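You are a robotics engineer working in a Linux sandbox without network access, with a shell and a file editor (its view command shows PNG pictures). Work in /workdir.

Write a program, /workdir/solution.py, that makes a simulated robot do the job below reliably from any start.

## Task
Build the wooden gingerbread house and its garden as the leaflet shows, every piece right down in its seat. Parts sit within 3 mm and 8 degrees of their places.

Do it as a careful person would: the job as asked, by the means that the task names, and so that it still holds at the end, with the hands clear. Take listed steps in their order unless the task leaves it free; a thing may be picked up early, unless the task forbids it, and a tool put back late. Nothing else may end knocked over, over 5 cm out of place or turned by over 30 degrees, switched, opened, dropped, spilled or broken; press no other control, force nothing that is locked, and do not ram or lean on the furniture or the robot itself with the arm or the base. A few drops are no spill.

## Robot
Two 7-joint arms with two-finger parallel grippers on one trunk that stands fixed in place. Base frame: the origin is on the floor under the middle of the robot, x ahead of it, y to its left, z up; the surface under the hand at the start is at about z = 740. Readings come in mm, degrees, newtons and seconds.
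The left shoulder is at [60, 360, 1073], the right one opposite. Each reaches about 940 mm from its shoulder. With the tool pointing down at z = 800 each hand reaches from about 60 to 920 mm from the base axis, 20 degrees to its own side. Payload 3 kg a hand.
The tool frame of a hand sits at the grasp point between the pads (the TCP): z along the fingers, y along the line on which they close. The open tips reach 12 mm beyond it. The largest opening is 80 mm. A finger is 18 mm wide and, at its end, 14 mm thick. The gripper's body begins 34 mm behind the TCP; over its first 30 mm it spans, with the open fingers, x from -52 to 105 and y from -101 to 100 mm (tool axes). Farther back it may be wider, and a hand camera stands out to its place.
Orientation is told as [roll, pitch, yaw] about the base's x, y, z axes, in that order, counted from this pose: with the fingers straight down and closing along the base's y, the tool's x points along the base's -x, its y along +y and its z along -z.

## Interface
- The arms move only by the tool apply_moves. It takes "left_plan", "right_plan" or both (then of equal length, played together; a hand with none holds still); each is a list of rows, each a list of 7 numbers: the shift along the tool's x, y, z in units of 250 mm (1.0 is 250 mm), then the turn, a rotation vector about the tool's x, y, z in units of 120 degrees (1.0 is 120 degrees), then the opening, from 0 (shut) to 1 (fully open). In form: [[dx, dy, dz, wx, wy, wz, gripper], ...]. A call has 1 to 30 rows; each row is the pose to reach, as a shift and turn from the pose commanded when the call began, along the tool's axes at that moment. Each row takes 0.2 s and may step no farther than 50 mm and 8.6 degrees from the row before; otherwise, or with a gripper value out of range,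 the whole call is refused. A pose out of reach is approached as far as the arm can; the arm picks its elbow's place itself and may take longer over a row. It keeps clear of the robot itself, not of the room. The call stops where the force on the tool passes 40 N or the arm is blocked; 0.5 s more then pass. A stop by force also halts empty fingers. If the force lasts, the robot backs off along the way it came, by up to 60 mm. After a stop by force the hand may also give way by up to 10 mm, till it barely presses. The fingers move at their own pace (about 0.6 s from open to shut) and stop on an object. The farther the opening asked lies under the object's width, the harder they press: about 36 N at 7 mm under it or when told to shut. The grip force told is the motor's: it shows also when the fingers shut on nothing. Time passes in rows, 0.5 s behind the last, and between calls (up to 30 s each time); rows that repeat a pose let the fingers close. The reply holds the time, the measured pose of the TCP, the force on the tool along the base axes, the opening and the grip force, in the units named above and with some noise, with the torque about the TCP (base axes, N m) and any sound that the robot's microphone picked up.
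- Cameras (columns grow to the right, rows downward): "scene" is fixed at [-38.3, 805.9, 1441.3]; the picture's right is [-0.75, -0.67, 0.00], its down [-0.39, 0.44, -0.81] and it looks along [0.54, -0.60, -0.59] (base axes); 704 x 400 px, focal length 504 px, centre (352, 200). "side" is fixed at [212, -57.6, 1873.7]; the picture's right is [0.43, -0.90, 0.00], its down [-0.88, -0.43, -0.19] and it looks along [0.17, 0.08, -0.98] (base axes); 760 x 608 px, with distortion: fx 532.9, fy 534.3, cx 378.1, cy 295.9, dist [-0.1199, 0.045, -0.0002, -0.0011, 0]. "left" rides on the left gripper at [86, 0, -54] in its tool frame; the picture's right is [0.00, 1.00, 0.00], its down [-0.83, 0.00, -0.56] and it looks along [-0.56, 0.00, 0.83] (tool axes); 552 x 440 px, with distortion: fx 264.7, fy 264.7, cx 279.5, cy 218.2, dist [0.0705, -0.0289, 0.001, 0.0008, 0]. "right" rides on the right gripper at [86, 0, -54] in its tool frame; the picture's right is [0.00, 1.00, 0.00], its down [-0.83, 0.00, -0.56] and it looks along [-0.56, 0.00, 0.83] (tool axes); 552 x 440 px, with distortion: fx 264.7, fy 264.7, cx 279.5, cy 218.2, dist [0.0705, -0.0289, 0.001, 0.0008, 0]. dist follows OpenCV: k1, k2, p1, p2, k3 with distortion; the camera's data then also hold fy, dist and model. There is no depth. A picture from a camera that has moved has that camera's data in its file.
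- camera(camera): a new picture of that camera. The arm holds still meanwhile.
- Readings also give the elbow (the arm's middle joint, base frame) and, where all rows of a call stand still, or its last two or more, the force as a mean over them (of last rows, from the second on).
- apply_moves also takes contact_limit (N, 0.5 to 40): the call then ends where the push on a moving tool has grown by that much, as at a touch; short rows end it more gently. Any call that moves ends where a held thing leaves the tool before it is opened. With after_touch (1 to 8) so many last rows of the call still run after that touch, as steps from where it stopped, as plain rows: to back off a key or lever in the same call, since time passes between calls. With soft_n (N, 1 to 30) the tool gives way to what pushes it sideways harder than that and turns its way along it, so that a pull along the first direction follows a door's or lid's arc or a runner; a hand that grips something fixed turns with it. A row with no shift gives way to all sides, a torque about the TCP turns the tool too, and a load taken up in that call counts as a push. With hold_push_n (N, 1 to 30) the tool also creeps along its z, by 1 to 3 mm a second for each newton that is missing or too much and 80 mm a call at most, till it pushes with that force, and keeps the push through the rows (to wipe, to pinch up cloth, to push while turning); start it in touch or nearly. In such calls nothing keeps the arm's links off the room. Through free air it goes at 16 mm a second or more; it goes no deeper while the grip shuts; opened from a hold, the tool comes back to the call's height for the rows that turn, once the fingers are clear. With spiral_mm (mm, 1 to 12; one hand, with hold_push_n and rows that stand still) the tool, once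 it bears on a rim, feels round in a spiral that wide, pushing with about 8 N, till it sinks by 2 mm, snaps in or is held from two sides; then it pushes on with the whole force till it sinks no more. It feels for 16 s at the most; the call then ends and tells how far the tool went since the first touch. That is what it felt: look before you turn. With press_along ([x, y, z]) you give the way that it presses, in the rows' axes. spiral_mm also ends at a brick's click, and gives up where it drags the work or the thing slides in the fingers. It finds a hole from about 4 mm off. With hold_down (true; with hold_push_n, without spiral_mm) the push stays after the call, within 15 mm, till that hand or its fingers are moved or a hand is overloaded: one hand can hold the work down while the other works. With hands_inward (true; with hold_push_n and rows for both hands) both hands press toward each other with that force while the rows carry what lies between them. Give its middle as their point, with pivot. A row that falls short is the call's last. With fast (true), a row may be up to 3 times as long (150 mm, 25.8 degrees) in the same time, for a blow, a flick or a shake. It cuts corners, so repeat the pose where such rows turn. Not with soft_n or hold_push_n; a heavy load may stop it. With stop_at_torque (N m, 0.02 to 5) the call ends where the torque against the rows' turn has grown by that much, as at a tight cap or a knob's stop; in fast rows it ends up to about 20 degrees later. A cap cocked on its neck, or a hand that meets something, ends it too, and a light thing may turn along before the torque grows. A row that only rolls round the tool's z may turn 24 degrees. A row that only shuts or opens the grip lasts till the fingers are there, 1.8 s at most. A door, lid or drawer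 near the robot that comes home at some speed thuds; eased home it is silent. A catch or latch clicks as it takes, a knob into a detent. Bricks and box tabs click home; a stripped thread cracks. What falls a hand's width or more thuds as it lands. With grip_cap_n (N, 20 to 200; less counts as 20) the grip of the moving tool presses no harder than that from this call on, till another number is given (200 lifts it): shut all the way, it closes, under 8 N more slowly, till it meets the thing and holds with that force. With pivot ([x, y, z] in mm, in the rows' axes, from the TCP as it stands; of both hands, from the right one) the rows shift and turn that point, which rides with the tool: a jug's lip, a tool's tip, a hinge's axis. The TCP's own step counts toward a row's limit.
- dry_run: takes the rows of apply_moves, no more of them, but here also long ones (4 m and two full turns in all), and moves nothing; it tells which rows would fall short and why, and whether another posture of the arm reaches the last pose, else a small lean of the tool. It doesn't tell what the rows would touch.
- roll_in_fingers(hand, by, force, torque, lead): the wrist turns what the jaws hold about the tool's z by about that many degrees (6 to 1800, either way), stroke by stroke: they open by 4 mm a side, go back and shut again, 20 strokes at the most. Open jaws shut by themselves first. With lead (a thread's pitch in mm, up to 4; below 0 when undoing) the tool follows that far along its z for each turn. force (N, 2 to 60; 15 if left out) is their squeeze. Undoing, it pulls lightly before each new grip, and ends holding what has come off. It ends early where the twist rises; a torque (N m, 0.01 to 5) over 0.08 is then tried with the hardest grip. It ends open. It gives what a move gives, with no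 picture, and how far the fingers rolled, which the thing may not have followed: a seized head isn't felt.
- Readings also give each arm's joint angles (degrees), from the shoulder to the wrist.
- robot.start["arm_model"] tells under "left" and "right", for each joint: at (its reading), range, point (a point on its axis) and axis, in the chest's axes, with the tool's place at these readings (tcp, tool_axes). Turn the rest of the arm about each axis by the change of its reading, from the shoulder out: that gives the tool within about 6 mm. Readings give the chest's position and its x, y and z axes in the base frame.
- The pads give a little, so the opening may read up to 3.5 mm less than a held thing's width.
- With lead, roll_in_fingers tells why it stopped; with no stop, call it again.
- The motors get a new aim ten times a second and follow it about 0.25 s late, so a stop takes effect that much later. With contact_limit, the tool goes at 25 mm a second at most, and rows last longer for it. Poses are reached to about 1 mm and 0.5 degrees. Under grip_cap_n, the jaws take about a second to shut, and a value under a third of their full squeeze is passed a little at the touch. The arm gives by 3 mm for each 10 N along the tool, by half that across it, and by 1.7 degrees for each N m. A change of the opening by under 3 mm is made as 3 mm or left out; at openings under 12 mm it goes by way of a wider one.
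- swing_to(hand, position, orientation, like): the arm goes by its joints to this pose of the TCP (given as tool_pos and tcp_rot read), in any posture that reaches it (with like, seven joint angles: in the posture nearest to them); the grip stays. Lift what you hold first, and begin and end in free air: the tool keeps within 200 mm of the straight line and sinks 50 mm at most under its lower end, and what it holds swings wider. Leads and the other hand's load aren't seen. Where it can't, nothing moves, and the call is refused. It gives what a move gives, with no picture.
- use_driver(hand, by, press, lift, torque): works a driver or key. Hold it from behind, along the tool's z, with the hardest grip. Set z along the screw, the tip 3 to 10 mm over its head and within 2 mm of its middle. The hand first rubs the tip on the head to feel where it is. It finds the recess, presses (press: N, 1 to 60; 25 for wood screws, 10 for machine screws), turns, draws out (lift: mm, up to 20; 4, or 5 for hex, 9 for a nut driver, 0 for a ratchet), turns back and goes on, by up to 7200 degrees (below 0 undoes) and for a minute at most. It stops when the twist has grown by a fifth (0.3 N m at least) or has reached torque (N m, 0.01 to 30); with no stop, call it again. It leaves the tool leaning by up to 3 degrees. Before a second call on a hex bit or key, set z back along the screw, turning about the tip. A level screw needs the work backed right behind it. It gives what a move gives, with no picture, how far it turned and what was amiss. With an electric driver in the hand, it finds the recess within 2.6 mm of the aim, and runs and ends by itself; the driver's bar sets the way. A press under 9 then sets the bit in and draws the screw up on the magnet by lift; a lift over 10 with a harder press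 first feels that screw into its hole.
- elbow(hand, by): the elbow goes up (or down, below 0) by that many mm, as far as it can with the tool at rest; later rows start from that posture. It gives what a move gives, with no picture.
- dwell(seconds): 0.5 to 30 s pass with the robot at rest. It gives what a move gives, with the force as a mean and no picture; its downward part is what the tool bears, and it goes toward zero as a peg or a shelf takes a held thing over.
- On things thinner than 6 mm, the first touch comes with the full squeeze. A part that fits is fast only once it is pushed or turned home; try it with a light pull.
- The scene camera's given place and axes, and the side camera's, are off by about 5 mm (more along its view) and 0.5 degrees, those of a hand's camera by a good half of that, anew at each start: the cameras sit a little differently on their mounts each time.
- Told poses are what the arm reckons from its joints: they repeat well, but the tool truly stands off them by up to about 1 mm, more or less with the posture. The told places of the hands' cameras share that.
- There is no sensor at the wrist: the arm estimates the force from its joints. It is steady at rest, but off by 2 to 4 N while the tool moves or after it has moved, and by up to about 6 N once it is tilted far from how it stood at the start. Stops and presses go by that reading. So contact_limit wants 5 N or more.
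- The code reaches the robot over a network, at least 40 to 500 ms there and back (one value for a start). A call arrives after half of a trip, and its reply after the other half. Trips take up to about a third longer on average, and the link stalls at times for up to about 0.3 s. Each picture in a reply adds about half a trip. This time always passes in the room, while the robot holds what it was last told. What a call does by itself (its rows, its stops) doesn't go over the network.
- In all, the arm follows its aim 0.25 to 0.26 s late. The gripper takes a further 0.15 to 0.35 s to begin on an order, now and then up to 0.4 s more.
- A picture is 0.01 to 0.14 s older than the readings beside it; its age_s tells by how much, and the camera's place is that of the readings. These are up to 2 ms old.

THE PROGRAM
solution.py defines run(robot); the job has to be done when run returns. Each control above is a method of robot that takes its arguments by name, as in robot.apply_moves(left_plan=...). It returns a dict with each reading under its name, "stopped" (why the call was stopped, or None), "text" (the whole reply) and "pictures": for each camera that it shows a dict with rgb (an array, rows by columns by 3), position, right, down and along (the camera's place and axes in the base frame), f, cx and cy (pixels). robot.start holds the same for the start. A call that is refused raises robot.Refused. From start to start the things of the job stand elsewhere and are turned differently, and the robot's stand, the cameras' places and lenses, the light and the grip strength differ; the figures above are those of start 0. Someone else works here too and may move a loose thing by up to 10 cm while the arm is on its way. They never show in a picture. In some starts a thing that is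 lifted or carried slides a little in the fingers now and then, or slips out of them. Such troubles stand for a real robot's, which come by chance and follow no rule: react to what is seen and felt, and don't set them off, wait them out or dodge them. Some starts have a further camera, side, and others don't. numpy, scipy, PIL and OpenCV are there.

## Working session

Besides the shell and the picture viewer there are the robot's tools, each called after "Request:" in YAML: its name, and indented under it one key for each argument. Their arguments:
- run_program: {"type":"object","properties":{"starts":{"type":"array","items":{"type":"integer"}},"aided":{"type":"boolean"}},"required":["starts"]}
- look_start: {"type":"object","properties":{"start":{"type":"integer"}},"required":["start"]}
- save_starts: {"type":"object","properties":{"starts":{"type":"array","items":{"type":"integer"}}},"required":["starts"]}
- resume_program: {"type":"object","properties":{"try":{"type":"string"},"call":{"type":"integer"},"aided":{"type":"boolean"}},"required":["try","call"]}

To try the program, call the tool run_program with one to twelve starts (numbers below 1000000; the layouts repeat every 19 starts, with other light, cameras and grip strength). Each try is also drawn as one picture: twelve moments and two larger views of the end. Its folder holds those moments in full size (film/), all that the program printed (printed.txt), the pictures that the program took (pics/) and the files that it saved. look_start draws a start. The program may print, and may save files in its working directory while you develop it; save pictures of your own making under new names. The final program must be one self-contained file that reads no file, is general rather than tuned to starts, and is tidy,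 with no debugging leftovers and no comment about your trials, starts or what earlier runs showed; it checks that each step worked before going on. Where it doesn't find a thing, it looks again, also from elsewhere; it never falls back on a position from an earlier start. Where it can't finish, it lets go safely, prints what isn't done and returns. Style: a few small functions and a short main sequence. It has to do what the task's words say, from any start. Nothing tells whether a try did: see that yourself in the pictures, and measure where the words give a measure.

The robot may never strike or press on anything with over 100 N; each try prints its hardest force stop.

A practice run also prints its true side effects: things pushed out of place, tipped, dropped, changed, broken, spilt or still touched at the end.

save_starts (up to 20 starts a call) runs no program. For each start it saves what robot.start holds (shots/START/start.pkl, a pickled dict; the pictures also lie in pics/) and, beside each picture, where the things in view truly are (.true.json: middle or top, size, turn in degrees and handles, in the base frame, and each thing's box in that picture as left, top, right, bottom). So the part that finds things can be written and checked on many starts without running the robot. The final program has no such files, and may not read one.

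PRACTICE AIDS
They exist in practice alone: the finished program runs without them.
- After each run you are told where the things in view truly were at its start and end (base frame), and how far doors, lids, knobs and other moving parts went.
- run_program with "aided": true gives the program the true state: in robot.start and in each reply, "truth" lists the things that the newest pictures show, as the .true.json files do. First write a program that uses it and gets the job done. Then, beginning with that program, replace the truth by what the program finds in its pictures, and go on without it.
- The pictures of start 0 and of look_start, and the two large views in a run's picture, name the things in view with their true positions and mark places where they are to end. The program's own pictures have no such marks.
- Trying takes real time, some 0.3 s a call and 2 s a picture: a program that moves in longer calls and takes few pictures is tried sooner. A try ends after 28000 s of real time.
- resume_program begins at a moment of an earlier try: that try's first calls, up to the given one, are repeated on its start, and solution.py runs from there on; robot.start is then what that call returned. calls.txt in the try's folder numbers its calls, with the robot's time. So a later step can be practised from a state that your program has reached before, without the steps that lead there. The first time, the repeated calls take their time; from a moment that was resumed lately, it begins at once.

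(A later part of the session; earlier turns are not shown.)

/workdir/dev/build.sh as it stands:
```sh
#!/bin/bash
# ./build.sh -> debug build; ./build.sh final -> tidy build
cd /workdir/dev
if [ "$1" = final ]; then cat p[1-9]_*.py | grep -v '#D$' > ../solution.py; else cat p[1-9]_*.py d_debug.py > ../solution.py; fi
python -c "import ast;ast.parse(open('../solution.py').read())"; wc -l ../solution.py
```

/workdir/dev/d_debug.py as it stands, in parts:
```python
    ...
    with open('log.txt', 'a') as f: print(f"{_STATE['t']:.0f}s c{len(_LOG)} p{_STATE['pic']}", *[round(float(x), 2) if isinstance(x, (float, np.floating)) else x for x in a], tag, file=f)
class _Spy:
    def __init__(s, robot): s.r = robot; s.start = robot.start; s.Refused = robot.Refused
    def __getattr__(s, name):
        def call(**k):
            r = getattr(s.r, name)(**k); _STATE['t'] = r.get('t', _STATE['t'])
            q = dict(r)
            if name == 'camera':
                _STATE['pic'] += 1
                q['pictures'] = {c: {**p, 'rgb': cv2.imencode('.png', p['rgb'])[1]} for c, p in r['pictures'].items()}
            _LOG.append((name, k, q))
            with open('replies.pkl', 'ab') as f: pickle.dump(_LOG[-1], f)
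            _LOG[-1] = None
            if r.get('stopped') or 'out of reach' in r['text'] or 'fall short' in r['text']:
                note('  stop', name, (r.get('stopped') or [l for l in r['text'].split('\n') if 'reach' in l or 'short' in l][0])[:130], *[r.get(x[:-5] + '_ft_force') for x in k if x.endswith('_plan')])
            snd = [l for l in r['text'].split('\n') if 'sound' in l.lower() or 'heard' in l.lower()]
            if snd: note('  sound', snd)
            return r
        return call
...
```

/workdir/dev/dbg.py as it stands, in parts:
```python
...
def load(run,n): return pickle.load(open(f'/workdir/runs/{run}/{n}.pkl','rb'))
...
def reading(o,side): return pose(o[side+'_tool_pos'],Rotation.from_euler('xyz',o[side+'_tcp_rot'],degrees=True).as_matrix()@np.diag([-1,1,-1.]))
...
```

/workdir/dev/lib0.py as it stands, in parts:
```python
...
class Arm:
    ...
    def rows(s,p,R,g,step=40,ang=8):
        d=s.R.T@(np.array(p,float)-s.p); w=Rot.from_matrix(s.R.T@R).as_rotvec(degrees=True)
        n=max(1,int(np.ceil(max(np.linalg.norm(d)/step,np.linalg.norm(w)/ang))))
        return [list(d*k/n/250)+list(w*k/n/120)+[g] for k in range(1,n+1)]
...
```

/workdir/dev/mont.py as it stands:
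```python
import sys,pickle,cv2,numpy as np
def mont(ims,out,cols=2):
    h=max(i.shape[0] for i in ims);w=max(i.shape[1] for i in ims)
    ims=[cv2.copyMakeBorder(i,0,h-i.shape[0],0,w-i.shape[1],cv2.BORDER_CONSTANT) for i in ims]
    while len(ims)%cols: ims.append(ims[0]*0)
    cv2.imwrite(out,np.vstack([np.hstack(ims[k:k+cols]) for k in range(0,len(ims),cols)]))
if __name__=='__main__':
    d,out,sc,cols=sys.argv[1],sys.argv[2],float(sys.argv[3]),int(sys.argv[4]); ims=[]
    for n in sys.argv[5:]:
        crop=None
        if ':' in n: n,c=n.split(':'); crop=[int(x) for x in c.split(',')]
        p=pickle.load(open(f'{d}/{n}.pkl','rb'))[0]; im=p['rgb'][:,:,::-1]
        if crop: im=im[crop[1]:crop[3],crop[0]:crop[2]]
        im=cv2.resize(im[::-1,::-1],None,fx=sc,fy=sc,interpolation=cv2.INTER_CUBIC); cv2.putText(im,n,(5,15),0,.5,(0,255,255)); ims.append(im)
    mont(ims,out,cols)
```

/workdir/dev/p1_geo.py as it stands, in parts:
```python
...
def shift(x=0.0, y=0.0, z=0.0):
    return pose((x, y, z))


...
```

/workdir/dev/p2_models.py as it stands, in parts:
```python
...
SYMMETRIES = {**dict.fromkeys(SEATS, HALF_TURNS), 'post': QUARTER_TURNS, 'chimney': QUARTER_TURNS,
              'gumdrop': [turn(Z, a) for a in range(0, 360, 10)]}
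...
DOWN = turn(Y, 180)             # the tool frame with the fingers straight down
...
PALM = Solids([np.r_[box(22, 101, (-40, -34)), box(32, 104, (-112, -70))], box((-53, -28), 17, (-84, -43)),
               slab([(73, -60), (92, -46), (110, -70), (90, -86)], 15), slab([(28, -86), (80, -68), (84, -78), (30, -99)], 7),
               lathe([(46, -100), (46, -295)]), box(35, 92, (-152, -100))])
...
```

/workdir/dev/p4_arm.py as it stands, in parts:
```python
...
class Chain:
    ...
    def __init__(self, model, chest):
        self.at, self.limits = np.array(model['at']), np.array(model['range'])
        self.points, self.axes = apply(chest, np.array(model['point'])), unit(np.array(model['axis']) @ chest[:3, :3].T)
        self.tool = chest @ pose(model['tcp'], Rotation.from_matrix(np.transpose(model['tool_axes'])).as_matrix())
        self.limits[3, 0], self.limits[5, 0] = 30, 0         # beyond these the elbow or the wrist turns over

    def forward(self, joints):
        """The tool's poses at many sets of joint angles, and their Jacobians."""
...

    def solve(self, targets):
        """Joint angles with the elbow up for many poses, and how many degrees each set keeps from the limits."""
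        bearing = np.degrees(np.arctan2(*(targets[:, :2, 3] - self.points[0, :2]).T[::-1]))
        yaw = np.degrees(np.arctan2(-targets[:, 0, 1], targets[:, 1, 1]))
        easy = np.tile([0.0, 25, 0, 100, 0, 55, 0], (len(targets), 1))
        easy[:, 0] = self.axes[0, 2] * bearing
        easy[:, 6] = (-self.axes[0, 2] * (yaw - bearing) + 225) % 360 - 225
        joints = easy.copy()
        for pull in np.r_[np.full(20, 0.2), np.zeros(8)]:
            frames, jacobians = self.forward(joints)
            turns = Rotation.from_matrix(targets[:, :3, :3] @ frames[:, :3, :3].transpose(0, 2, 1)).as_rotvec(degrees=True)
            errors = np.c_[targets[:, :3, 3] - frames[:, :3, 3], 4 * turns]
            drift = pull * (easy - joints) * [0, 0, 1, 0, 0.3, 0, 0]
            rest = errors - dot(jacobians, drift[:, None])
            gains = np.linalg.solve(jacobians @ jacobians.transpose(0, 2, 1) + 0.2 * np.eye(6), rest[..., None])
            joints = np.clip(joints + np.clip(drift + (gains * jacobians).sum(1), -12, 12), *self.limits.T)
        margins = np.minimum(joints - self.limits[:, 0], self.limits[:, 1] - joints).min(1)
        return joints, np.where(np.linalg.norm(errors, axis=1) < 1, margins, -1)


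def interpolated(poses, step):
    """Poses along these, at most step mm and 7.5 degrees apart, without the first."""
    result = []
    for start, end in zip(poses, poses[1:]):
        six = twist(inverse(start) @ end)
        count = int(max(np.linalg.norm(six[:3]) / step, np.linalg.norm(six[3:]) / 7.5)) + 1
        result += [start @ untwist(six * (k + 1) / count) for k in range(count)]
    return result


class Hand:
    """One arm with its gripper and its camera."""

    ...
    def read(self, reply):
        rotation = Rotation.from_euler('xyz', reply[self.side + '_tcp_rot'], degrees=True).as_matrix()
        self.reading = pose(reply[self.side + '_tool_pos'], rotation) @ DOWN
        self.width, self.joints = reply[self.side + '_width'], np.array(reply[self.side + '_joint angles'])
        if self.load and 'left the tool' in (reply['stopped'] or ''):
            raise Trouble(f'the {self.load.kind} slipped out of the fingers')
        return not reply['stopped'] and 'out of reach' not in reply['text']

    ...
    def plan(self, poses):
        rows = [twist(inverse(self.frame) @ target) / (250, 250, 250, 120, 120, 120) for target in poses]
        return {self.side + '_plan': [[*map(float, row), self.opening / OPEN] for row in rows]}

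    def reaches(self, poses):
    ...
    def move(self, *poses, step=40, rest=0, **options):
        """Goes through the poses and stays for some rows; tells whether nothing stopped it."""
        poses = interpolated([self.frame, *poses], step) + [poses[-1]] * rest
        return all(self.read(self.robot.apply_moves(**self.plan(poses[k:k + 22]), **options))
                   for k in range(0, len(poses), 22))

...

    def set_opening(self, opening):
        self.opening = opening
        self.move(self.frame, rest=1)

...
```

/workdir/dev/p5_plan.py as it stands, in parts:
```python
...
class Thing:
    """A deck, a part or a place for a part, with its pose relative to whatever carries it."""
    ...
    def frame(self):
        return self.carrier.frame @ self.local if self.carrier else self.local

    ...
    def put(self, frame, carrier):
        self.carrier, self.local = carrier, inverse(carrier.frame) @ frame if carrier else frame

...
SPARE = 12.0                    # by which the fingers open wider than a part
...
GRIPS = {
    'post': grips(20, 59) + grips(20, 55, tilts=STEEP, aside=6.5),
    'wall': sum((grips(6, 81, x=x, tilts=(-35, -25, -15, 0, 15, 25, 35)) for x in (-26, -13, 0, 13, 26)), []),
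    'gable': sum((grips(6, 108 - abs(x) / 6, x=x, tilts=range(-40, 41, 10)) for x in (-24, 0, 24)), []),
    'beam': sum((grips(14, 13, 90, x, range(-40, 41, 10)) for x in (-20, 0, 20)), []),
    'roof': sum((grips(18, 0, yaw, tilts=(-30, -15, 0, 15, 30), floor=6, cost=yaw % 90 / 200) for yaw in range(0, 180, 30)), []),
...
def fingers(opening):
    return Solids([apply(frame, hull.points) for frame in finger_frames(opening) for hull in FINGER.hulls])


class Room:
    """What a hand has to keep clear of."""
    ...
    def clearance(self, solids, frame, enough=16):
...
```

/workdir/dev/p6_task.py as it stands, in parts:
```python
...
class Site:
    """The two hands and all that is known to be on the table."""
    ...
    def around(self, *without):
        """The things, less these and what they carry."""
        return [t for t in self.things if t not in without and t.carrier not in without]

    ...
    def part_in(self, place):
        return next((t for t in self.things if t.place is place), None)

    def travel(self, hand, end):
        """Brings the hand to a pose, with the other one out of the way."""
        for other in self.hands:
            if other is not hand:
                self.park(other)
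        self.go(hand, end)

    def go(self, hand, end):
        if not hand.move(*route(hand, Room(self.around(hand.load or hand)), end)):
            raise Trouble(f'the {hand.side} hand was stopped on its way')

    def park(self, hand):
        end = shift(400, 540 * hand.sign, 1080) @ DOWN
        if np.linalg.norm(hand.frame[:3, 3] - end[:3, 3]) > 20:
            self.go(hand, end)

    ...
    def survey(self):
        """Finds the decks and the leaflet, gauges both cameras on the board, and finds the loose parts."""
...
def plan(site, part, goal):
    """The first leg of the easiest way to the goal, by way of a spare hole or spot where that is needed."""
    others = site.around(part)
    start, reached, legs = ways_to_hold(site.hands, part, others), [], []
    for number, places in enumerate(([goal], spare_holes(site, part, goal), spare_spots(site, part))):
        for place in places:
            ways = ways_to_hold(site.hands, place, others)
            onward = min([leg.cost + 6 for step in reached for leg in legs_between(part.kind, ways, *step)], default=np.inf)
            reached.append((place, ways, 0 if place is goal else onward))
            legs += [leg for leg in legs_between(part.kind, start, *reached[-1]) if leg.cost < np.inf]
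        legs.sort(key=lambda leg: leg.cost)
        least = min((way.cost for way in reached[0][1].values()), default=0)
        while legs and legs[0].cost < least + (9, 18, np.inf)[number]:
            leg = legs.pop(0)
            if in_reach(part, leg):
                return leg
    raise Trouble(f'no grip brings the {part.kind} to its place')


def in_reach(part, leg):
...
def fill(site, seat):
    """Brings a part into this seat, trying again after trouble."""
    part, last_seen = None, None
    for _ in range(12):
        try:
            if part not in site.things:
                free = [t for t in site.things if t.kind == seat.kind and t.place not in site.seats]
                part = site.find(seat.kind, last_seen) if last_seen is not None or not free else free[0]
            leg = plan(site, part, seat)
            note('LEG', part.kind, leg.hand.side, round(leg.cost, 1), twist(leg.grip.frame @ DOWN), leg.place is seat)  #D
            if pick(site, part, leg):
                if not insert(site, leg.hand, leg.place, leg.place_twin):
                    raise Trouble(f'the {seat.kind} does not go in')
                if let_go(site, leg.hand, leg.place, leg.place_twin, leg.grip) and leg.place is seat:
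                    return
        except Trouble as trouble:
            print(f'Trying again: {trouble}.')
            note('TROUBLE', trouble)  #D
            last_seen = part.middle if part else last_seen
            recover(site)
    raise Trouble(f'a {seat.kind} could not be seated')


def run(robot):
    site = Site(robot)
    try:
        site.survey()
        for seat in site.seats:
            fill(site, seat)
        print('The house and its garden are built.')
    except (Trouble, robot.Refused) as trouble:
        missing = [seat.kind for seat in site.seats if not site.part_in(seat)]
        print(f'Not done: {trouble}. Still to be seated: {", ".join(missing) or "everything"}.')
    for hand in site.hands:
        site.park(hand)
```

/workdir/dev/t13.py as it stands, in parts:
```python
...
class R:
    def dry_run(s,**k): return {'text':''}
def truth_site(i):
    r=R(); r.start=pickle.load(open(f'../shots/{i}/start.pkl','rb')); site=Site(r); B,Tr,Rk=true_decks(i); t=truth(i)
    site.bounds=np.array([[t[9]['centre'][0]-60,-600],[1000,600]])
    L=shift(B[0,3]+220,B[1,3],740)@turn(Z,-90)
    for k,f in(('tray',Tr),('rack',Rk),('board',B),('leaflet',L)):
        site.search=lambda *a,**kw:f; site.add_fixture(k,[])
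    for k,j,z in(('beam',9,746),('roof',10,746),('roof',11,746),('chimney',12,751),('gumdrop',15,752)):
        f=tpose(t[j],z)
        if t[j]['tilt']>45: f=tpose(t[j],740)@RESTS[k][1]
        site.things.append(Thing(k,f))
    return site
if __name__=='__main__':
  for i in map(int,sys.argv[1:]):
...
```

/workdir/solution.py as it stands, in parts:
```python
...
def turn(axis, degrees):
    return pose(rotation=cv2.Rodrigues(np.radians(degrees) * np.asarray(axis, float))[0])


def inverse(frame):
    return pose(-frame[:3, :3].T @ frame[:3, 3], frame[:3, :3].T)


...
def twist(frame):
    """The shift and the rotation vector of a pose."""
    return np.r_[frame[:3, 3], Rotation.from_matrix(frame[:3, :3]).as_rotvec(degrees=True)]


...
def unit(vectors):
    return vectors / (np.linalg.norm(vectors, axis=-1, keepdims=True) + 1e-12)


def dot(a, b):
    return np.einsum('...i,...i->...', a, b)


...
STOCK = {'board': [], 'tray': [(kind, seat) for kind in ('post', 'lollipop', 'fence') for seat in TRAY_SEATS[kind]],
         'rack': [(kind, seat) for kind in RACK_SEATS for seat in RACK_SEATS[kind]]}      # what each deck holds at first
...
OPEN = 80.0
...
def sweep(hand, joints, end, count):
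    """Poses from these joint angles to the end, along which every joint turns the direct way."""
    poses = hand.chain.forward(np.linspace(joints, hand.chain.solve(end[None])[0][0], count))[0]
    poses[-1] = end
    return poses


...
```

```bash
cd /workdir/dev; pkill -f t13.py; tail -n +7 /tmp/o1; cat > t16.py <<'E'
from t13 import *
def advance(site,n):
    g=site.things[-1].local
    for seat in site.seats[:n]:
        free=[t for t in site.things if t.kind==seat.kind and t.place not in site.seats]
        if not free or seat.kind=='gumdrop': site.things.append(Thing('gumdrop',g)); free=site.things[-1:]
        part=free[0]; part.put(seat.frame,seat.carrier); part.place=seat
def explain(site,place,others,top=12):
    room=Room([*others,place]); rows=[]
    cases=[(g,place.frame@tw@g.frame) for g in GRIPS[place.kind] for tw in SYMMETRIES[place.kind]]
    cases=[c for c in cases if c[1][2,2]<-0.46 and abs(c[1][2,1])<.6]
    T=np.array([c[1] for c in cases]); M=[np.minimum(*[h.chain.solve(shift(*z*place.way_out)@T)[1] for z in (0,80)]) for h in site.hands]
    for k,(g,t) in enumerate(cases):
        p=[room.clearance(PALM,shift(*z*place.way_out)@t) for z in (0,10,25,45,70,100)]; f=[room.clearance(fingers(g.width+SPARE),shift(*z*place.way_out)@t) for z in (0,10,25,45,70,100)]
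        rows.append((-min(min(p),12)-3*min(min(f),1.4)+ (1+t[2,2])*8,g.width,Rotation.from_matrix((t@DOWN)[:3,:3]).as_euler('xyz',degrees=True).round(),np.round(p),round(min(f),1),M[0][k].round(),M[1][k].round()))
    for r in sorted(rows,key=lambda r:r[0])[:top]: print(*r[1:])
if __name__=='__main__':
    i,n=int(sys.argv[1]),int(sys.argv[2]); site=truth_site(i); advance(site,n); seat=site.seats[n]
    part=[t for t in site.things if t.kind==seat.kind and t.place not in site.seats][0]
    print('seat',seat.kind); explain(site,seat,site.around(part)); print('part'); explain(site,part,site.around(part),8)
E
export OMP_NUM_THREADS=1; python t16.py 7 14; python t16.py 3 11; python t16.py 6 11;  python t16.py 3 18
```

```text
8 po:r0/0 po:r0/0 po:r0/0 po:r0/0 wa:l6/-35 wa:l8/-35 ga:l0/0 ga:l0/0 be:r0/0 ro:l4/15 ro:l4/-15 ch:r6/45 lo:r1/-20 lo:r0/10 gu:FAIL(42s) gu:FAIL(36s) gu:r2/10(6s) gu:l2/10(6s) fe:r4/-30 fe:r5/-35 105
seat gumdrop
18 [  0. -40.   8.] [11. 10.  7.  5. 14. 16.] 1.5 -1.0 -1.0
18 [  0.  55. 178.] [ 5.  6.  5. 16. 16. 16.] 1.5 -1.0 -1.0
18 [  0. -35.   8.] [ 8.  8.  4.  1. 10. 16.] 1.4 3.0 -1.0
18 [ -0. -45.  -2.] [ 2.  5.  5. 11. 16. 16.] 1.4 -1.0 -1.0
18 [ -0. -45.   8.] [ 2. 12. 10.  9. 16. 16.] 1.5 -1.0 -1.0
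18 [  0. -40.  -2.] [ 2.  2.  3.  7. 16. 16.] 1.2 -1.0 -1.0
18 [   0.   55. -172.] [ 2.  4.  9. 14. 16. 16.] 1.5 -1.0 -1.0
18 [  0.  55. 178.] [ 9. 11. 12. 16. 16. 16.] -1.5 -1.0 -1.0
18 [ -0. -35.  -2.] [-1. -1.  1.  2. 13. 16.] 1.1 -1.0 -1.0
18 [ -0. -30.   8.] [ 5.  4. -0. -3.  7. 16.] 1.5 8.0 -1.0
18 [ -0. -45.  18.] [ 2.  2. -2.  1. 11. 16.] 1.5 6.0 -1.0
18 [  0.  50. 178.] [-2. -1.  5. 16. 16. 16.] 1.2 -1.0 -1.0
part
18 [ 0. -0. 72.] [16. 16. 16. 16. 16. 16.] 6.0 -1.0 7.0
18 [ 0. -0. 82.] [16. 16. 16. 16. 16. 16.] 6.0 -1.0 7.0
18 [ 0. -0. 92.] [16. 16. 16. 16. 16. 16.] 6.0 -1.0 8.0
18 [  0.  -0. 102.] [16. 16. 16. 16. 16. 16.] 6.0 -1.0 8.0
18 [ -0.  -0. 112.] [16. 16. 16. 16. 16. 16.] 6.0 -1.0 8.0
18 [  0.  -0. 122.] [16. 16. 16. 16. 16. 16.] 6.0 -1.0 8.0
18 [  0.  -0. 132.] [16. 16. 16. 16. 16. 16.] 6.0 -1.0 8.0
18 [  0.  -0. 142.] [16. 16. 16. 16. 16. 16.] 6.0 -1.0 8.0
seat chimney
24 [  0.  -0. -90.] [16. 16. 16. 16. 16. 16.] 6.0 41.0 3.0
24 [ 0. -0.  0.] [16. 16. 16. 16. 16. 16.] 6.0 41.0 52.0
24 [ 0. -0. 90.] [16. 16. 16. 16. 16. 16.] 6.0 -1.0 52.0
24 [  0.  -0. 180.] [16. 16. 16. 16. 16. 16.] 6.0 41.0 52.0
24 [  0. -10. -90.] [16. 16. 16. 16. 16. 16.] 6.0 49.0 -1.0
24 [  0. -10.   0.] [16. 16. 16. 16. 16. 16.] 6.0 48.0 38.0
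24 [  0. -10.  90.] [16. 16. 16. 16. 16. 16.] 6.0 -1.0 46.0
24 [  0. -10. 180.] [16. 16. 16. 16. 16. 16.] 6.0 24.0 52.0
24 [  0.  10. -90.] [16. 16. 16. 16. 16. 16.] 6.0 29.0 11.0
24 [ 0. 10.  0.] [16. 16. 16. 16. 16. 16.] 6.0 24.0 54.0
24 [ 0. 10. 90.] [16. 16. 16. 16. 16. 16.] 6.0 -1.0 59.0
24 [  0.  10. 180.] [16. 16. 16. 16. 16. 16.] 6.0 48.0 38.0
part
24 [ 0. -4. 55.] [14. 16. 16. 16. 16. 16.] -6.0 -1.0 40.0
24 [   0.    4. -125.] [14. 16. 16. 16. 16. 16.] -6.0 -1.0 9.0
24 [-0. 26. 55.] [-26. -21. -12.   1.  16.  16.] -4.9 -1.0 36.0
24 [   0.  -26. -125.] [-26. -21. -12.   1.  16.  16.] -4.9 -1.0 -1.0
24 [   0.  -51. -125.] [-31. -32. -32. -24.  -1.  16.] -4.5 -1.0 -1.0
24 [-0. 51. 55.] [-31. -32. -32. -24.  -1.  16.] -4.5 -1.0 -1.0
24 [-0. 56. 55.] [-31. -31. -29. -29.  -6.  16.] -4.7 -1.0 -1.0
24 [ 0. 46. 55.] [-32. -31. -32. -19.   3.  16.] -5.0 -1.0 1.0
seat chimney
24 [  0.  -0. -88.] [16. 16. 16. 16. 16. 16.] 6.0 53.0 3.0
24 [ 0. -0.  2.] [16. 16. 16. 16. 16. 16.] 6.0 53.0 44.0
24 [ 0. -0. 92.] [16. 16. 16. 16. 16. 16.] 6.0 -1.0 44.0
24 [   0.   -0. -178.] [16. 16. 16. 16. 16. 16.] 6.0 53.0 44.0
24 [  0. -10. -88.] [16. 16. 16. 16. 16. 16.] 6.0 43.0 -1.0
24 [ -0. -10.   2.] [16. 16. 16. 16. 16. 16.] 6.0 42.0 31.0
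24 [  0. -10.  92.] [16. 16. 16. 16. 16. 16.] 6.0 -1.0 39.0
24 [   0.  -10. -178.] [16. 16. 16. 16. 16. 16.] 6.0 52.0 51.0
24 [  0.  10. -88.] [16. 16. 16. 16. 16. 16.] 6.0 52.0 13.0
24 [ 0. 10.  2.] [16. 16. 16. 16. 16. 16.] 6.0 52.0 57.0
24 [-0. 10. 92.] [16. 16. 16. 16. 16. 16.] 6.0 -1.0 51.0
24 [   0.   10. -178.] [16. 16. 16. 16. 16. 16.] 6.0 42.0 31.0
part
24 [-0. 20. 40.] [ 0.  2.  5. 13. 16. 16.] 6.0 -1.0 30.0
24 [   0.  -10. -140.] [-1. -0.  1.  8. 16. 16.] 6.0 12.0 14.0
24 [ 0. 10. 40.] [-3. -2.  1.  8. 16. 16.] 6.0 12.0 44.0
24 [  0.  20. -50.] [-7. -6. -7.  2. 16. 16.] 6.0 -1.0 45.0
24 [  0. -20. 130.] [-7. -6. -7.  2. 16. 16.] 6.0 -1.0 45.0
24 [   0.  -20. -140.] [-8. -4.  1.  5. 16. 16.] 6.0 -1.0 15.0
24 [ 0. 30. 40.] [-8. -7. -1.  7. 16. 16.] 6.0 -1.0 -1.0
24 [   0.   -0. -140.] [-9. -8. -5.  3. 16. 16.] 6.0 21.0 12.0
seat fence
56 [  0.  30. 180.] [16. 16. 16. 16. 16. 16.] 4.4 -1.0 -1.0
56 [ -0. -30.   0.] [16. 16. 16. 16. 16. 16.] 4.4 -1.0 -1.0
56 [  0.  35. 180.] [16. 16. 16. 16. 16. 16.] 4.5 -1.0 -1.0
56 [  0. -35.  -0.] [16. 16. 16. 16. 16. 16.] 4.5 -1.0 -1.0
56 [  0.  40. 180.] [16. 16. 16. 16. 16. 16.] 2.8 -1.0 -1.0
56 [  0.  40. 180.] [16. 16. 16. 16. 16. 16.] 4.7 -1.0 -1.0
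56 [  0. -40.   0.] [12. 16. 16. 16. 16. 16.] 2.8 -1.0 -1.0
56 [  0. -40.   0.] [16. 16. 16. 16. 16. 16.] 4.7 -1.0 -1.0
56 [  0.  45. 180.] [16. 16. 16. 16. 16. 16.] 4.7 -1.0 -1.0
56 [  0.  50. 180.] [16. 16. 16. 16. 16. 16.] 2.4 -1.0 -1.0
56 [  0.  50. 180.] [16. 16. 16. 16. 16. 16.] 4.8 -1.0 -1.0
56 [  0.  55. 180.] [16. 16. 16. 16. 16. 16.] 5.1 -1.0 -1.0
part
6 [ 0. -0. 90.] [16. 16. 16. 16. 16. 16.] 6.0 -1.0 23.0
6 [ -0. -10.  90.] [16. 16. 16. 16. 16. 16.] 6.0 -1.0 23.0
6 [  0.  10. -90.] [16. 16. 16. 16. 16. 16.] 6.0 -1.0 23.0
6 [ 0. 10. 90.] [16. 16. 16. 16. 16. 16.] 6.0 -1.0 26.0
6 [  0. -20.  90.] [14. 16. 16. 16. 16. 16.] 6.0 -1.0 26.0
6 [  0.  20. -90.] [15. 16. 16. 16. 16. 16.] 6.0 -1.0 26.0
6 [ 0. 20. 90.] [15. 16. 16. 16. 16. 16.] 6.0 -1.0 33.0
6 [  0.  30. -90.] [12. 16. 16. 16. 16. 16.] 5.4 -1.0 32.0
```

```bash
cd /workdir/dev; python - <<'E'
s=open('p4_arm.py').read()
s=s.replace("""        rows = [twist(inverse(self.frame) @ target) / (250, 250, 250, 120, 120, 120) for target in poses]
        return {self.side + '_plan': [[*map(float, row), self.opening / OPEN] for row in rows]}
""","""        rows = [np.zeros(6)]
        for target in poses:
            row = twist(inverse(self.frame) @ target)
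            row[3:] = min(row[3:], row[3:] - 360 * unit(row[3:]), key=lambda turns: np.linalg.norm(turns - rows[-1][3:]))
            rows.append(row)
        return {self.side + '_plan': [[*map(float, row / (250, 250, 250, 120, 120, 120)), self.opening / OPEN] for row in rows[1:]]}
""")
open('p4_arm.py','w').write(s)
E
cat > x_reach.py <<'E'

def run(robot):
    out=[]
    for side in ('left','right'):
        hand=Hand(robot,side); other=Hand(robot,'left' if side=='right' else 'right')
        if side=='right':
            r=robot.dwell(seconds=0.5); hand.read(r); other.read(r)
        other.move(shift(400,540*other.sign,1080)@DOWN)
        print(robot.start['arm_model'][side]['range'])
        for x,y in ((630,0),(500,80),(600,-100)):
            for yaw,pitch in ((0,-40),(0,-55),(180,55),(90,40),(-90,40),(90,-40),(-90,-40)):
                a=shift(x,y*hand.sign,990)@turn(Z,yaw)@DOWN
                hand.move(*sweep(hand,hand.joints,a,30))
                T=shift(x,y*hand.sign,880)@turn(Z,yaw)@turn(Y,pitch)@DOWN
                low=shift(z=-110)@T
                dry=robot.dry_run(**hand.plan([shift(z=110)@T,T,low]))['text']
                ok=hand.move(shift(z=110)@T,T)
                out.append((side,T,ok,hand.joints,twist(inverse(hand.frame)@T),dry))
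                hand.move(shift(z=110)@T,a)
    import pickle; pickle.dump(out,open('reach.pkl','wb'))
E
cat p[1-5]_*.py x_reach.py > ../solution.py
```

```text
(no output)
```

Request:
run_program:
  starts: [7]

```text
start 7: the program ran to its end; ended at 554 s after 216 calls; force stops 0; side effects: none; picture: runs/008_start7/film.png
truly, at the start (base frame, mm): snowy base board middle [677.0, -24.0, 749.0], turned -92.0 degrees; grooved corner post middle [638.0, -271.0, 787.0], turned -93.0 degrees; grooved corner post middle [635.0, -331.0, 787.0], turned -93.0 degrees; grooved corner post middle [631.0, -391.0, 787.0], turned -93.0 degrees; grooved corner post middle [628.0, -451.0, 787.0], turned -93.0 degrees; window wall middle [595.0, 263.0, 788.0], turned -93.0 degrees; window wall middle [645.0, 261.0, 788.0], turned -93.0 degrees; door gable middle [695.0, 258.0, 809.0], turned -93.0 degrees; door gable middle [745.0, 256.0, 809.0], turned -93.0 degrees; white ridge beam middle [428.0, -231.0, 753.0], turned 179.0 degrees; roof panel middle [473.0, 228.0, 756.0], turned -103.0 degrees; roof panel middle [553.0, 420.0, 756.0], turned 144.0 degrees; red chimney middle [508.0, -8.0, 763.0], turned -180.0 degrees; wooden lollipop middle [706.0, -316.0, 791.0], turned -93.0 degrees; wooden lollipop middle [700.0, -415.0, 791.0], turned -93.0 degrees; wooden gumdrop middle [856.0, -403.0, 756.0], turned 72.0 degrees
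truly, at the end (base frame, mm): snowy base board middle [677.0, -24.0, 749.0], turned -92.0 degrees; grooved corner post middle [638.0, -271.0, 787.0], turned -93.0 degrees; grooved corner post middle [635.0, -331.0, 787.0], turned -93.0 degrees; grooved corner post middle [631.0, -391.0, 787.0], turned -93.0 degrees; grooved corner post middle [628.0, -451.0, 787.0], turned -93.0 degrees; window wall middle [595.0, 263.0, 788.0], turned -93.0 degrees; window wall middle [645.0, 261.0, 788.0], turned -93.0 degrees; door gable middle [695.0, 258.0, 809.0], turned -93.0 degrees; door gable middle [745.0, 256.0, 809.0], turned -93.0 degrees; white ridge beam middle [428.0, -231.0, 753.0], turned 179.0 degrees; roof panel middle [473.0, 228.0, 756.0], turned -103.0 degrees; roof panel middle [553.0, 420.0, 756.0], turned 144.0 degrees; red chimney middle [508.0, -8.0, 763.0], turned -180.0 degrees; wooden lollipop middle [706.0, -316.0, 791.0], turned -93.0 degrees; wooden lollipop middle [700.0, -415.0, 791.0], turned -93.0 degrees; wooden gumdrop middle [856.0, -403.0, 756.0], turned 72.0 degrees
[[-164.0, 164.0], [-99.0, 99.0], [-164.0, 164.0], [6.0, 174.0], [-164.0, 164.0], [-33.0, 179.0], [-209.0, 119.0]]
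[[-164.0, 164.0], [-99.0, 99.0], [-164.0, 164.0], [6.0, 174.0], [-164.0, 164.0], [-33.0, 179.0], [-209.0, 119.0]]
```

```bash
cd /workdir/dev; cat > t17.py <<'E'
from dbg import *
class Rb: start=pickle.load(open('../shots/7/start.pkl','rb'))
hs={s:Hand(Rb,s) for s in('left','right')}
for side,T,ok,j,err,dry in pickle.load(open('../runs/008_start7/reach.pkl','rb')):
    h=hs[side]; a,m=h.chain.solve(np.array([T,shift(z=-110)@T]))
    print(side[0],T[:2,3].astype(int),Rotation.from_matrix((T@DOWN)[:3,:3]).as_euler('xyz',degrees=True).round()[1:].astype(int),int(ok),j.round().astype(int),round(np.abs(err).max()),'|',a[0].round().astype(int),m.round().astype(int),dry[23:90] if 'short' in dry else '')
E
python t17.py
```

```text
l [630   0] [-40   0] 1 [ 55  33 -27 113 -67   9 100] 1 | [ 64  36 -37 115 -55   4  93] [ 4 -1] 
l [630   0] [-55   0] 1 [ 93  65 -72 116 -54 -16 120] 1 | [ 93  62 -71 116 -61   0 119] [-1 -1] 
l [630   0] [ 55 180] 1 [  47   31  -14  112 -109   24  -41] 1 | [ 90  60 -70 109 -88   0 -31] [-1 -1] 
l [630   0] [40 90] 1 [ 39  33 -13 106  71  45  64] 1 | [ 10  33  19 108  52  32  72] [32 21] 
l [630   0] [ 40 -90] 1 [ 46  53  -8  67 -23  88 -44] 2 | [ 45  53  -6  67 -25  88 -43] [37 33] 
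l [630   0] [-40  90] 1 [ 71  66 -52  68  13  86 119] 1 | [ 63  59 -37  68  -1  85 119] [-1 -1] 
l [630   0] [-40 -90] 1 [  30   32   -3  107   65   40 -114] 1 | [  10   33   19  108   52   32 -108] [32 21] 
l [500  80] [-40   0] 1 [101  33 -56 149  23 -14  33] 0 | [  37   12   -6  138 -103   19  119] [-1 -1] 
l [500  80] [-55   0] 1 [107  49 -57 151  24 -28  47] 1 | [  24   12   13  141 -122   38  119] [-1 -1] 
l [500  80] [ 55 180] 1 [  75   15  -38  140 -122   29  -22] 0 | [  56   13  -18  140 -123   33  -26] [33 33] 
l [500  80] [40 90] 1 [ 137  -35 -111  142   29   11   80] 1 | [ 17  13  10 137  75  34  51] [34  2] 
l [500  80] [ 40 -90] 1 [ 81  34 -43 113  -8  67 -46] 0 | [ 46  26  -5 112 -28  73 -32] [62 59] 
l [500  80] [-40  90] 1 [105  63 -72 112  26  72 109] 1 | [ 92  42 -55 113   2  67 119] [-1 -1] 
l [500  80] [-40 -90] 1 [  82   23  -57  136   89   52 -132] 0 | [  17   13   10  137   75   34 -129] [34  2] 
l [ 600 -100] [-40   0] 1 [ 94  56 -54 108  34  11  33] 1 | [ 64  38 -26 106 -50  16  93] [16  4] 
l [ 600 -100] [-55   0] 1 [101  68 -59 111  33   0  45] 1 | [ 95  58 -61 111 -35   1 101] [ 1 -1] 
l [ 600 -100] [ 55 180] 1 [ 96  59 -61 112 -30   0 -84] 1 | [ 95  58 -61 111 -35   1 -79] [ 1 -1] 
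l [ 600 -100] [40 90] 1 [ 71  44 -42 100  89  54  68] 1 | [ 18  38  22 103  50  26  81] [26 15] 
l [ 600 -100] [ 40 -90] 0 [ 57  66 -33  30   3 110 -52] 91 | [ 51  75  -9  30 -19 107 -45] [-1 -1] ort: row 1, 2, 3 (row 1: the arm is stretched; short by 1.0 mm and 
l [ 600 -100] [-40  90] 0 [ 64  77 -75  28  42 114 120] 90 | [ 57  77 -31  30   1 106 119] [-1 -1] ort: row 1, 2, 3 (row 1: joint 7 at its end (1 is at the shoulder);
l [ 600 -100] [-40 -90] 1 [  75   48  -48  100   93   57 -112] 0 | [ 18  38  22 103  50  26 -99] [26 15] 
r [630   0] [-40   0] 1 [ 42  31 -12 112 -77  14 105] 1 | [ 64  36 -37 115 -55   4  93] [ 4 -1] 
r [630   0] [-55   0] 1 [ -18   51   60  116 -128   60  119] 1 | [ 93  62 -71 116 -61   0 119] [-1 -1] 
r [630   0] [ 55 180] 1 [ -27   66   71  118 -135   71  -70] 1 | [ 90  60 -70 109 -88   0 -30] [-1 -1] 
r [630   0] [40 90] 1 [ 10  69  59  63 -74 110 -28] 1 | [ 45  53  -6  67 -25  88 -43] [37 33] 
r [630   0] [ 40 -90] 1 [ 21  32   8 107  60  37  68] 1 | [ 10  33  19 108  52  32  72] [32 20] 
r [630   0] [-40  90] 1 [  -3   37   34  110   40   27 -101] 1 | [  10   33   19  108   52   32 -108] [32 20] 
r [630   0] [-40 -90] 1 [ 71  66 -52  67  13  86 119] 1 | [ 63  59 -37  68  -1  85 119] [-1 -1] 
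r [500 -80] [-40   0] 1 [101  33 -56 149  22 -15  34] 1 | [  37   12   -6  138 -103   19  119] [-1 -1] 
r [500 -80] [-55   0] 1 [108  50 -59 151  21 -28  49] 1 | [  24   12   13  141 -122   38  119] [-1 -1] 
r [500 -80] [ 55 180] 1 [  76   15  -38  140 -122   29  -22] 0 | [  55   13  -18  140 -123   33  -26] [33 33] 
r [500 -80] [40 90] 1 [ 80  34 -42 113  -9  67 -46] 1 | [ 46  26  -5 112 -28  72 -32] [62 59] 
r [500 -80] [ 40 -90] 1 [ 136  -35 -110  142   27   12   82] 1 | [ 17  13  10 137  75  34  51] [34  2] 
r [500 -80] [-40  90] 1 [  77   20  -52  136   87   49 -132] 0 | [  17   13   10  137   75   34 -129] [34  2] 
r [500 -80] [-40 -90] 1 [104  61 -71 112  25  71 110] 0 | [ 92  42 -55 113   2  67 119] [-1 -1] 
r [600 100] [-40   0] 1 [ 93  55 -52 109  28  11  37] 0 | [ 64  38 -26 106 -51  16  93] [16  4] 
r [600 100] [-55   0] 1 [101  67 -60 112  26  -1  50] 1 | [ 95  58 -61 111 -35   0 101] [ 0 -1] 
r [600 100] [ 55 180] 1 [ 94  57 -60 110 -42   2 -74] 1 | [ 95  58 -61 111 -35   0 -79] [ 0 -1] 
r [600 100] [40 90] 0 [ 56  69 -31  25   2 112 -52] 90 | [ 51  75  -9  30 -19 107 -45] [-1 -1] hort: row 1, 2, 3 (row 1: the arm is stretched; short by 0.0 mm and
r [600 100] [ 40 -90] 1 [ 64  41 -34 100  84  49  69] 1 | [ 18  38  22 103  50  26  81] [26 15] 
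r [600 100] [-40  90] 1 [  38   36   -1  102   66   35 -106] 0 | [ 18  38  22 103  50  26 -99] [26 15] 
r [600 100] [-40 -90] 0 [ 64  77 -76  27  42 114 120] 89 | [ 57  77 -31  30   1 106 119] [-1 -1] hort: row 1, 2, 3 (row 1: joint 7 at its end (1 is at the shoulder)
```

```bash
cd /workdir/dev; python - <<'E'
s=open('p4_arm.py').read()
s=s.replace("""        self.limits[3, 0], self.limits[5, 0] = 30, 0         # beyond these the elbow or the wrist turns over
""","""        self.limits[3, 0] = 30          # beyond this the elbow turns over
""")
s=s.replace("""            drift = pull * (easy - joints) * [0, 0, 1, 0, 0.3, 0, 0]
""","""            roomy = np.clip(joints, self.limits[:, 0] + 25, self.limits[:, 1] - 25)
            drift = pull * ((easy - joints) * [0, 0, 0.6, 0, 0.2, 0, 0] + 3 * (roomy - joints))
""")
open('p4_arm.py','w').write(s)
E
python t17.py | cut -c1-110 | head -21
```

```text
l [630   0] [-40   0] 1 [ 55  33 -27 113 -67   9 100] 1 | [ 67  37 -39 116 -49   3  89] [30 24] 
l [630   0] [-55   0] 1 [ 93  65 -72 116 -54 -16 120] 1 | [ 93  61 -64 122 -16 -15  81] [18 15] 
l [630   0] [ 55 180] 1 [  47   31  -14  112 -109   24  -41] 1 | [ 93  61 -65 122 -22 -15 -93] [18 15] 
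l [630   0] [40 90] 1 [ 39  33 -13 106  71  45  64] 1 | [  5  34  25 109  48  30  74] [45 47] 
l [630   0] [ 40 -90] 1 [ 46  53  -8  67 -23  88 -44] 2 | [ 46  53  -8  67 -23  88 -44] [37 33] 
l [630   0] [-40  90] 1 [ 71  66 -52  68  13  86 119] 1 | [ 70  65 -50  67  11  86 119] [-1 -1] 
l [630   0] [-40 -90] 1 [  30   32   -3  107   65   40 -114] 1 | [   5   35   26  109   47   30 -106] [63 47] 
l [500  80] [-40   0] 1 [101  33 -56 149  23 -14  33] 0 | [  42   12  -11  138 -103   18  119] [-1  7] 
l [500  80] [-55   0] 1 [107  49 -57 151  24 -28  47] 1 | [  22   12   15  141 -122   38  119] [-1  1] 
l [500  80] [ 55 180] 1 [  75   15  -38  140 -122   29  -22] 0 | [  68   14  -31  140 -123   30  -24] [34  1] 
l [500  80] [40 90] 1 [ 137  -35 -111  142   29   11   80] 1 | [ 12  13  15 137  74  33  52] [37 36] 
l [500  80] [ 40 -90] 1 [ 81  34 -43 113  -8  67 -46] 0 | [ 48  27  -6 112 -27  72 -33] [62 59] 
l [500  80] [-40  90] 1 [105  63 -72 112  26  72 109] 1 | [101  54 -66 113  17  69 115] [4 6] 
l [500  80] [-40 -90] 1 [  82   23  -57  136   89   52 -132] 0 | [  11   13   16  137   73   33 -128] [37 35] 
l [ 600 -100] [-40   0] 1 [ 94  56 -54 108  34  11  33] 1 | [ 68  39 -31 107 -45  14  90] [29 30] 
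l [ 600 -100] [-55   0] 1 [101  68 -59 111  33   0  45] 1 | [ 96  60 -61 112 -24  -1  92] [27 22] 
l [ 600 -100] [ 55 180] 1 [ 96  59 -61 112 -30   0 -84] 1 | [ 95  58 -61 111 -36   1 -78] [34 23] 
l [ 600 -100] [40 90] 1 [ 71  44 -42 100  89  54  68] 1 | [ 15  38  26 104  46  24  83] [36 39] 
l [ 600 -100] [ 40 -90] 0 [ 57  66 -33  30   3 110 -52] 91 | [ 52  75 -12  30 -16 107 -45] [-1 -1] ort: row 1,
l [ 600 -100] [-40  90] 0 [ 64  77 -75  28  42 114 120] 90 | [ 61  79 -48  30  17 106 119] [-1 -1] ort: row 1,
l [ 600 -100] [-40 -90] 1 [  75   48  -48  100   93   57 -112] 0 | [ 14  39  27 104  44  24 -96] [57 43] 
```

```bash
cd /workdir/dev; python - <<'E'
s=open('p4_arm.py').read()
a=s.index("    def solve(self, targets):"); b=s.index("def interpolated")
s=s[:a]+'''    def solve(self, targets):
        """Joint angles for many poses, and how many degrees each set keeps from the limits (below 0: out of reach)."""
        joints, margins = self._descend(targets, 0)
        tight = np.flatnonzero(margins < 10)
        if len(tight):
            others, room = self._descend(targets[tight], 55)
            better = room > margins[tight] + 3
            joints[tight[better]], margins[tight[better]] = others[better], room[better]
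        return joints, margins

    def _descend(self, targets, swing):
        """Solves with the elbow up and swung out by about that angle."""
        bearing = np.degrees(np.arctan2(*(targets[:, :2, 3] - self.points[0, :2]).T[::-1]))
        yaw = np.degrees(np.arctan2(-targets[:, 0, 1], targets[:, 1, 1]))
        easy = np.tile([0.7 * swing, 25 + 0.3 * swing, -swing, 100, 0.4 * swing, 55, 0], (len(targets), 1))
        easy[:, 0] += self.axes[0, 2] * bearing
        easy[:, 6] = (-self.axes[0, 2] * (yaw - bearing) + 225) % 360 - 225
        joints = easy.copy()
        for pull in np.r_[np.full(18, 0.2), np.zeros(8)]:
            frames, jacobians = self.forward(joints)
            turns = Rotation.from_matrix(targets[:, :3, :3] @ frames[:, :3, :3].transpose(0, 2, 1)).as_rotvec(degrees=True)
            errors = np.c_[targets[:, :3, 3] - frames[:, :3, 3], 4 * turns]
            roomy = np.clip(joints, self.limits[:, 0] + 25, self.limits[:, 1] - 25)
            drift = pull * ((easy - joints) * [0, 0, 0.6, 0, 0.2, 0, 0] + 3 * (roomy - joints))
            rest = errors - dot(jacobians, drift[:, None])
            gains = np.linalg.solve(jacobians @ jacobians.transpose(0, 2, 1) + 0.2 * np.eye(6), rest[..., None])
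            joints = np.clip(joints + np.clip(drift + (gains * jacobians).sum(1), -12, 12), *self.limits.T)
        margins = np.minimum(joints - self.limits[:, 0], self.limits[:, 1] - joints).min(1)
        return joints, np.where(np.linalg.norm(errors, axis=1) < 1, margins, -1)


'''+s[b:]
s=s.replace("""        if self.load and 'left the tool' in (reply['stopped'] or ''):""","""        if self.load and (self.width < 2 or 'left the tool' in (reply['stopped'] or '')):""")
s=s.replace("""    def set_opening(self, opening):""","""    def relax(self):
        \"\"\"Brings the arm back to its easy posture, with the hand where it is.\"\"\"
        easy = self.chain.solve(self.frame[None])[0][0]
        if np.abs(self.joints - easy).max() > 25:
            angles = Rotation.from_matrix((self.reading @ DOWN)[:3, :3]).as_euler('xyz', degrees=True)
            self.read(self.robot.swing_to(hand=self.side, position=self.reading[:3, 3].tolist(),
                                          orientation=angles.tolist(), like=easy.tolist()))

    def set_opening(self, opening):""")
open('p4_arm.py','w').write(s)

s=open('p6_task.py').read()
s=s.replace("""        for other in self.hands:
            if other is not hand:
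                self.park(other)
        self.go(hand, end)
""","""        self.make_room(hand)
        self.go(hand, end)

    def make_room(self, hand):
        for other in self.hands:
            if other is not hand:
                self.park(other)
""")
s=s.replace("""            self.go(hand, end)

    def look_from""","""            self.go(hand, end)
            hand.relax()

    def look_from""")
s=s.replace("""            if in_reach(part, leg):""","""            site.make_room(leg.hand)
            if in_reach(part, leg):""")
s=s.replace("""            leg = plan(site, part, seat)
""","""            dump_state(site)  #D
            leg = plan(site, part, seat)
""")
s=s.replace("""        site.survey()
        for seat in site.seats:
            fill(site, seat)
""","""        load_state(site) or \\
        site.survey()
        for seat in site.seats:
            if site.part_in(seat): continue  #D
            if SKIP and seat.kind in SKIP:  #D
                try: fill(site, seat)  #D
                except Trouble as t: print('SKIPPED', t)  #D
                continue  #D
            fill(site, seat)
""").replace("load_state(site) or \\\n        site.survey()","if load_state(site): site.survey = lambda: 0  #D\n        site.survey()")
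s=s.replace("""            print(f'Trying again: {trouble}.')
""","""            print(f'Trying again: {trouble}.')
            if 'no grip' in str(trouble): break  #D
""")
open('p6_task.py','w').write(s)

s=open('d_debug.py').read()
s=s.replace("class _Spy:","""SKIP = ('chimney', 'lollipop', 'gumdrop', 'fence', 'roof')
RESUME = None
def _all(site): return site.things + site.seats + site.stores
def state_of(site):
    everything = _all(site)
    everything += [t.place for t in site.things if t.place and t.place not in everything]
    ix = lambda t: None if t is None else t.side if isinstance(t, Hand) else everything.index(t)
    return dict(n=(len(site.things), len(site.seats), len(site.stores)), bounds=site.bounds,
                things=[(t.kind, t.local, ix(t.carrier), t.depth, ix(t.place)) for t in everything],
                hands=[{k: getattr(h, k) for k in ('mount', 'tint', 'offset', 'bias', 'opening', 'reading', 'width', 'joints')} for h in site.hands])
def dump_state(site): pickle.dump(state_of(site), open(f'state{len(_LOG):04d}.pkl', 'wb'))
def restore(site, st):
    ts = [Thing(k, l, None, d) for k, l, c, d, p in st['things']]
    for t, (k, l, c, d, p) in zip(ts, st['things']):
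        t.carrier = None if c is None else site.hands[c == 'right'] if isinstance(c, str) else ts[c]; t.place = None if p is None else ts[p]
    a, b, c = st['n']; site.things, site.seats, site.stores = ts[:a], ts[a:a + b], ts[a + b:a + b + c]; site.bounds = st['bounds']
    site.decks = {t.kind: t for t in site.things if t.kind in STOCK}
    for h, d in zip(site.hands, st['hands']): vars(h).update(d)
    return site
def load_state(site):
    if RESUME:
        import base64; return restore(site, pickle.loads(base64.b64decode(RESUME)))
class _Spy:""")
s=s.replace("if r.get('stopped') or","if r.get('stopped') and 'as was asked' not in r['stopped'] or")
open('d_debug.py','w').write(s)

s=open('dbg.py').read()
s+='''
_d=open('/workdir/dev/d_debug.py').read(); exec(_d[_d.index('def _all'):_d.index('def load_state')])
class Dry:
    def __init__(s,run): s.start=pickle.load(open(f'/workdir/runs/{run}/start.pkl','rb'))
    def dry_run(s,**k): return {'text':''}
def site_at(run,call=None):
    import glob
    f=sorted(glob.glob(f'/workdir/runs/{run}/state*.pkl')); f=f[0] if call is None else [x for x in f if int(x[-8:-4])<=call][-1]
    site=restore(Site(Dry(run)),pickle.load(open(f,'rb'))); site.make_room=lambda h:0; return site
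'''
open('dbg.py','w').write(s)
s=open('build.sh').read()
s=s.replace('python -c "import ast','''if [ "$1" = resume ]; then echo "RESUME = '$(base64 -w0 ../runs/$2/state$(printf %04d $3).pkl)'" >> ../solution.py; fi
python -c "import ast''')
open('build.sh','w').write(s)
E
python t17.py | cut -c1-100 | head -14; ./build.sh; sed -i 's/site=Site(r);/site=Site(r); site.make_room=lambda h:0;/' t13.py; export OMP_NUM_THREADS=1;  (timeout 280 python -u t13.py 7 >/tmp/o1 2>&1 & timeout 280 python -u t13.py 2 > /tmp/o2 2>&1; wait); cat /tmp/o1 /tmp/o2
```

```text
l [630   0] [-40   0] 1 [ 55  33 -27 113 -67   9 100] 1 | [ 67  37 -39 116 -49   3  89] [30 24] 
l [630   0] [-55   0] 1 [ 93  65 -72 116 -54 -16 120] 1 | [ 93  61 -64 122 -18 -15  83] [18 15] 
l [630   0] [ 55 180] 1 [  47   31  -14  112 -109   24  -41] 1 | [ 93  61 -66 121 -25 -15 -91] [18 1
l [630   0] [40 90] 1 [ 39  33 -13 106  71  45  64] 1 | [  4  35  26 109  47  30  75] [44 47] 
l [630   0] [ 40 -90] 1 [ 46  53  -8  67 -23  88 -44] 2 | [ 46  53  -8  67 -23  88 -44] [37 33] 
l [630   0] [-40  90] 1 [ 71  66 -52  68  13  86 119] 1 | [ 78  78 -70  66  32  90 110] [9 3] 
l [630   0] [-40 -90] 1 [  30   32   -3  107   65   40 -114] 1 | [   4   35   27  109   46   30 -105
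l [500  80] [-40   0] 1 [101  33 -56 149  23 -14  33] 0 | [103  34 -60 150   9 -14  44] [19  7] 
l [500  80] [-55   0] 1 [107  49 -57 151  24 -28  47] 1 | [113  57 -68 152   0 -27  71] [6 1] 
l [500  80] [ 55 180] 1 [  75   15  -38  140 -122   29  -22] 0 | [  72   15  -35  140 -123   30  -23
l [500  80] [40 90] 1 [ 137  -35 -111  142   29   11   80] 1 | [ 11  13  17 137  73  33  52] [37 36]
l [500  80] [ 40 -90] 1 [ 81  34 -43 113  -8  67 -46] 0 | [ 48  27  -7 112 -27  72 -33] [62 59] 
l [500  80] [-40  90] 1 [105  63 -72 112  26  72 109] 1 | [107  71 -77 111  35  76 103] [16 13] 
l [500  80] [-40 -90] 1 [  82   23  -57  136   89   52 -132] 0 | [  10   13   18  137   73   33 -128
1416 ../solution.py
7 po:r0/10 po:r0/0 po:r0/0 po:r0/0 wa:l6/-35 wa:l6/35 ga:l0/10 ga:l0/0 be:l0/0 ro:r4/-15 ro:l4/-15 ch:l0/0 lo:r1/-20 lo:r0/10 gu:r11/40(10s) gu:r12/40(10s) gu:r2/10(9s) gu:r2/10(9s) fe:l3/-30 fe:r3/30 59
2 po:l0/0 po:r0/0 po:r0/0 po:r0/0 wa:l6/-35 wa:l6/-35 ga:l0/0 ga:l0/0 be:l0/0 ro:r4/15 ro:l4/-15 ch:l0/0 lo:r1/-20 lo:r0/10 gu:l17/5>l10/40(85s) gu:l18/5>r10/40(81s) gu:r3/20(13s) gu:r3/20(13s) fe:r3/-30 fe:r3/30 214
```

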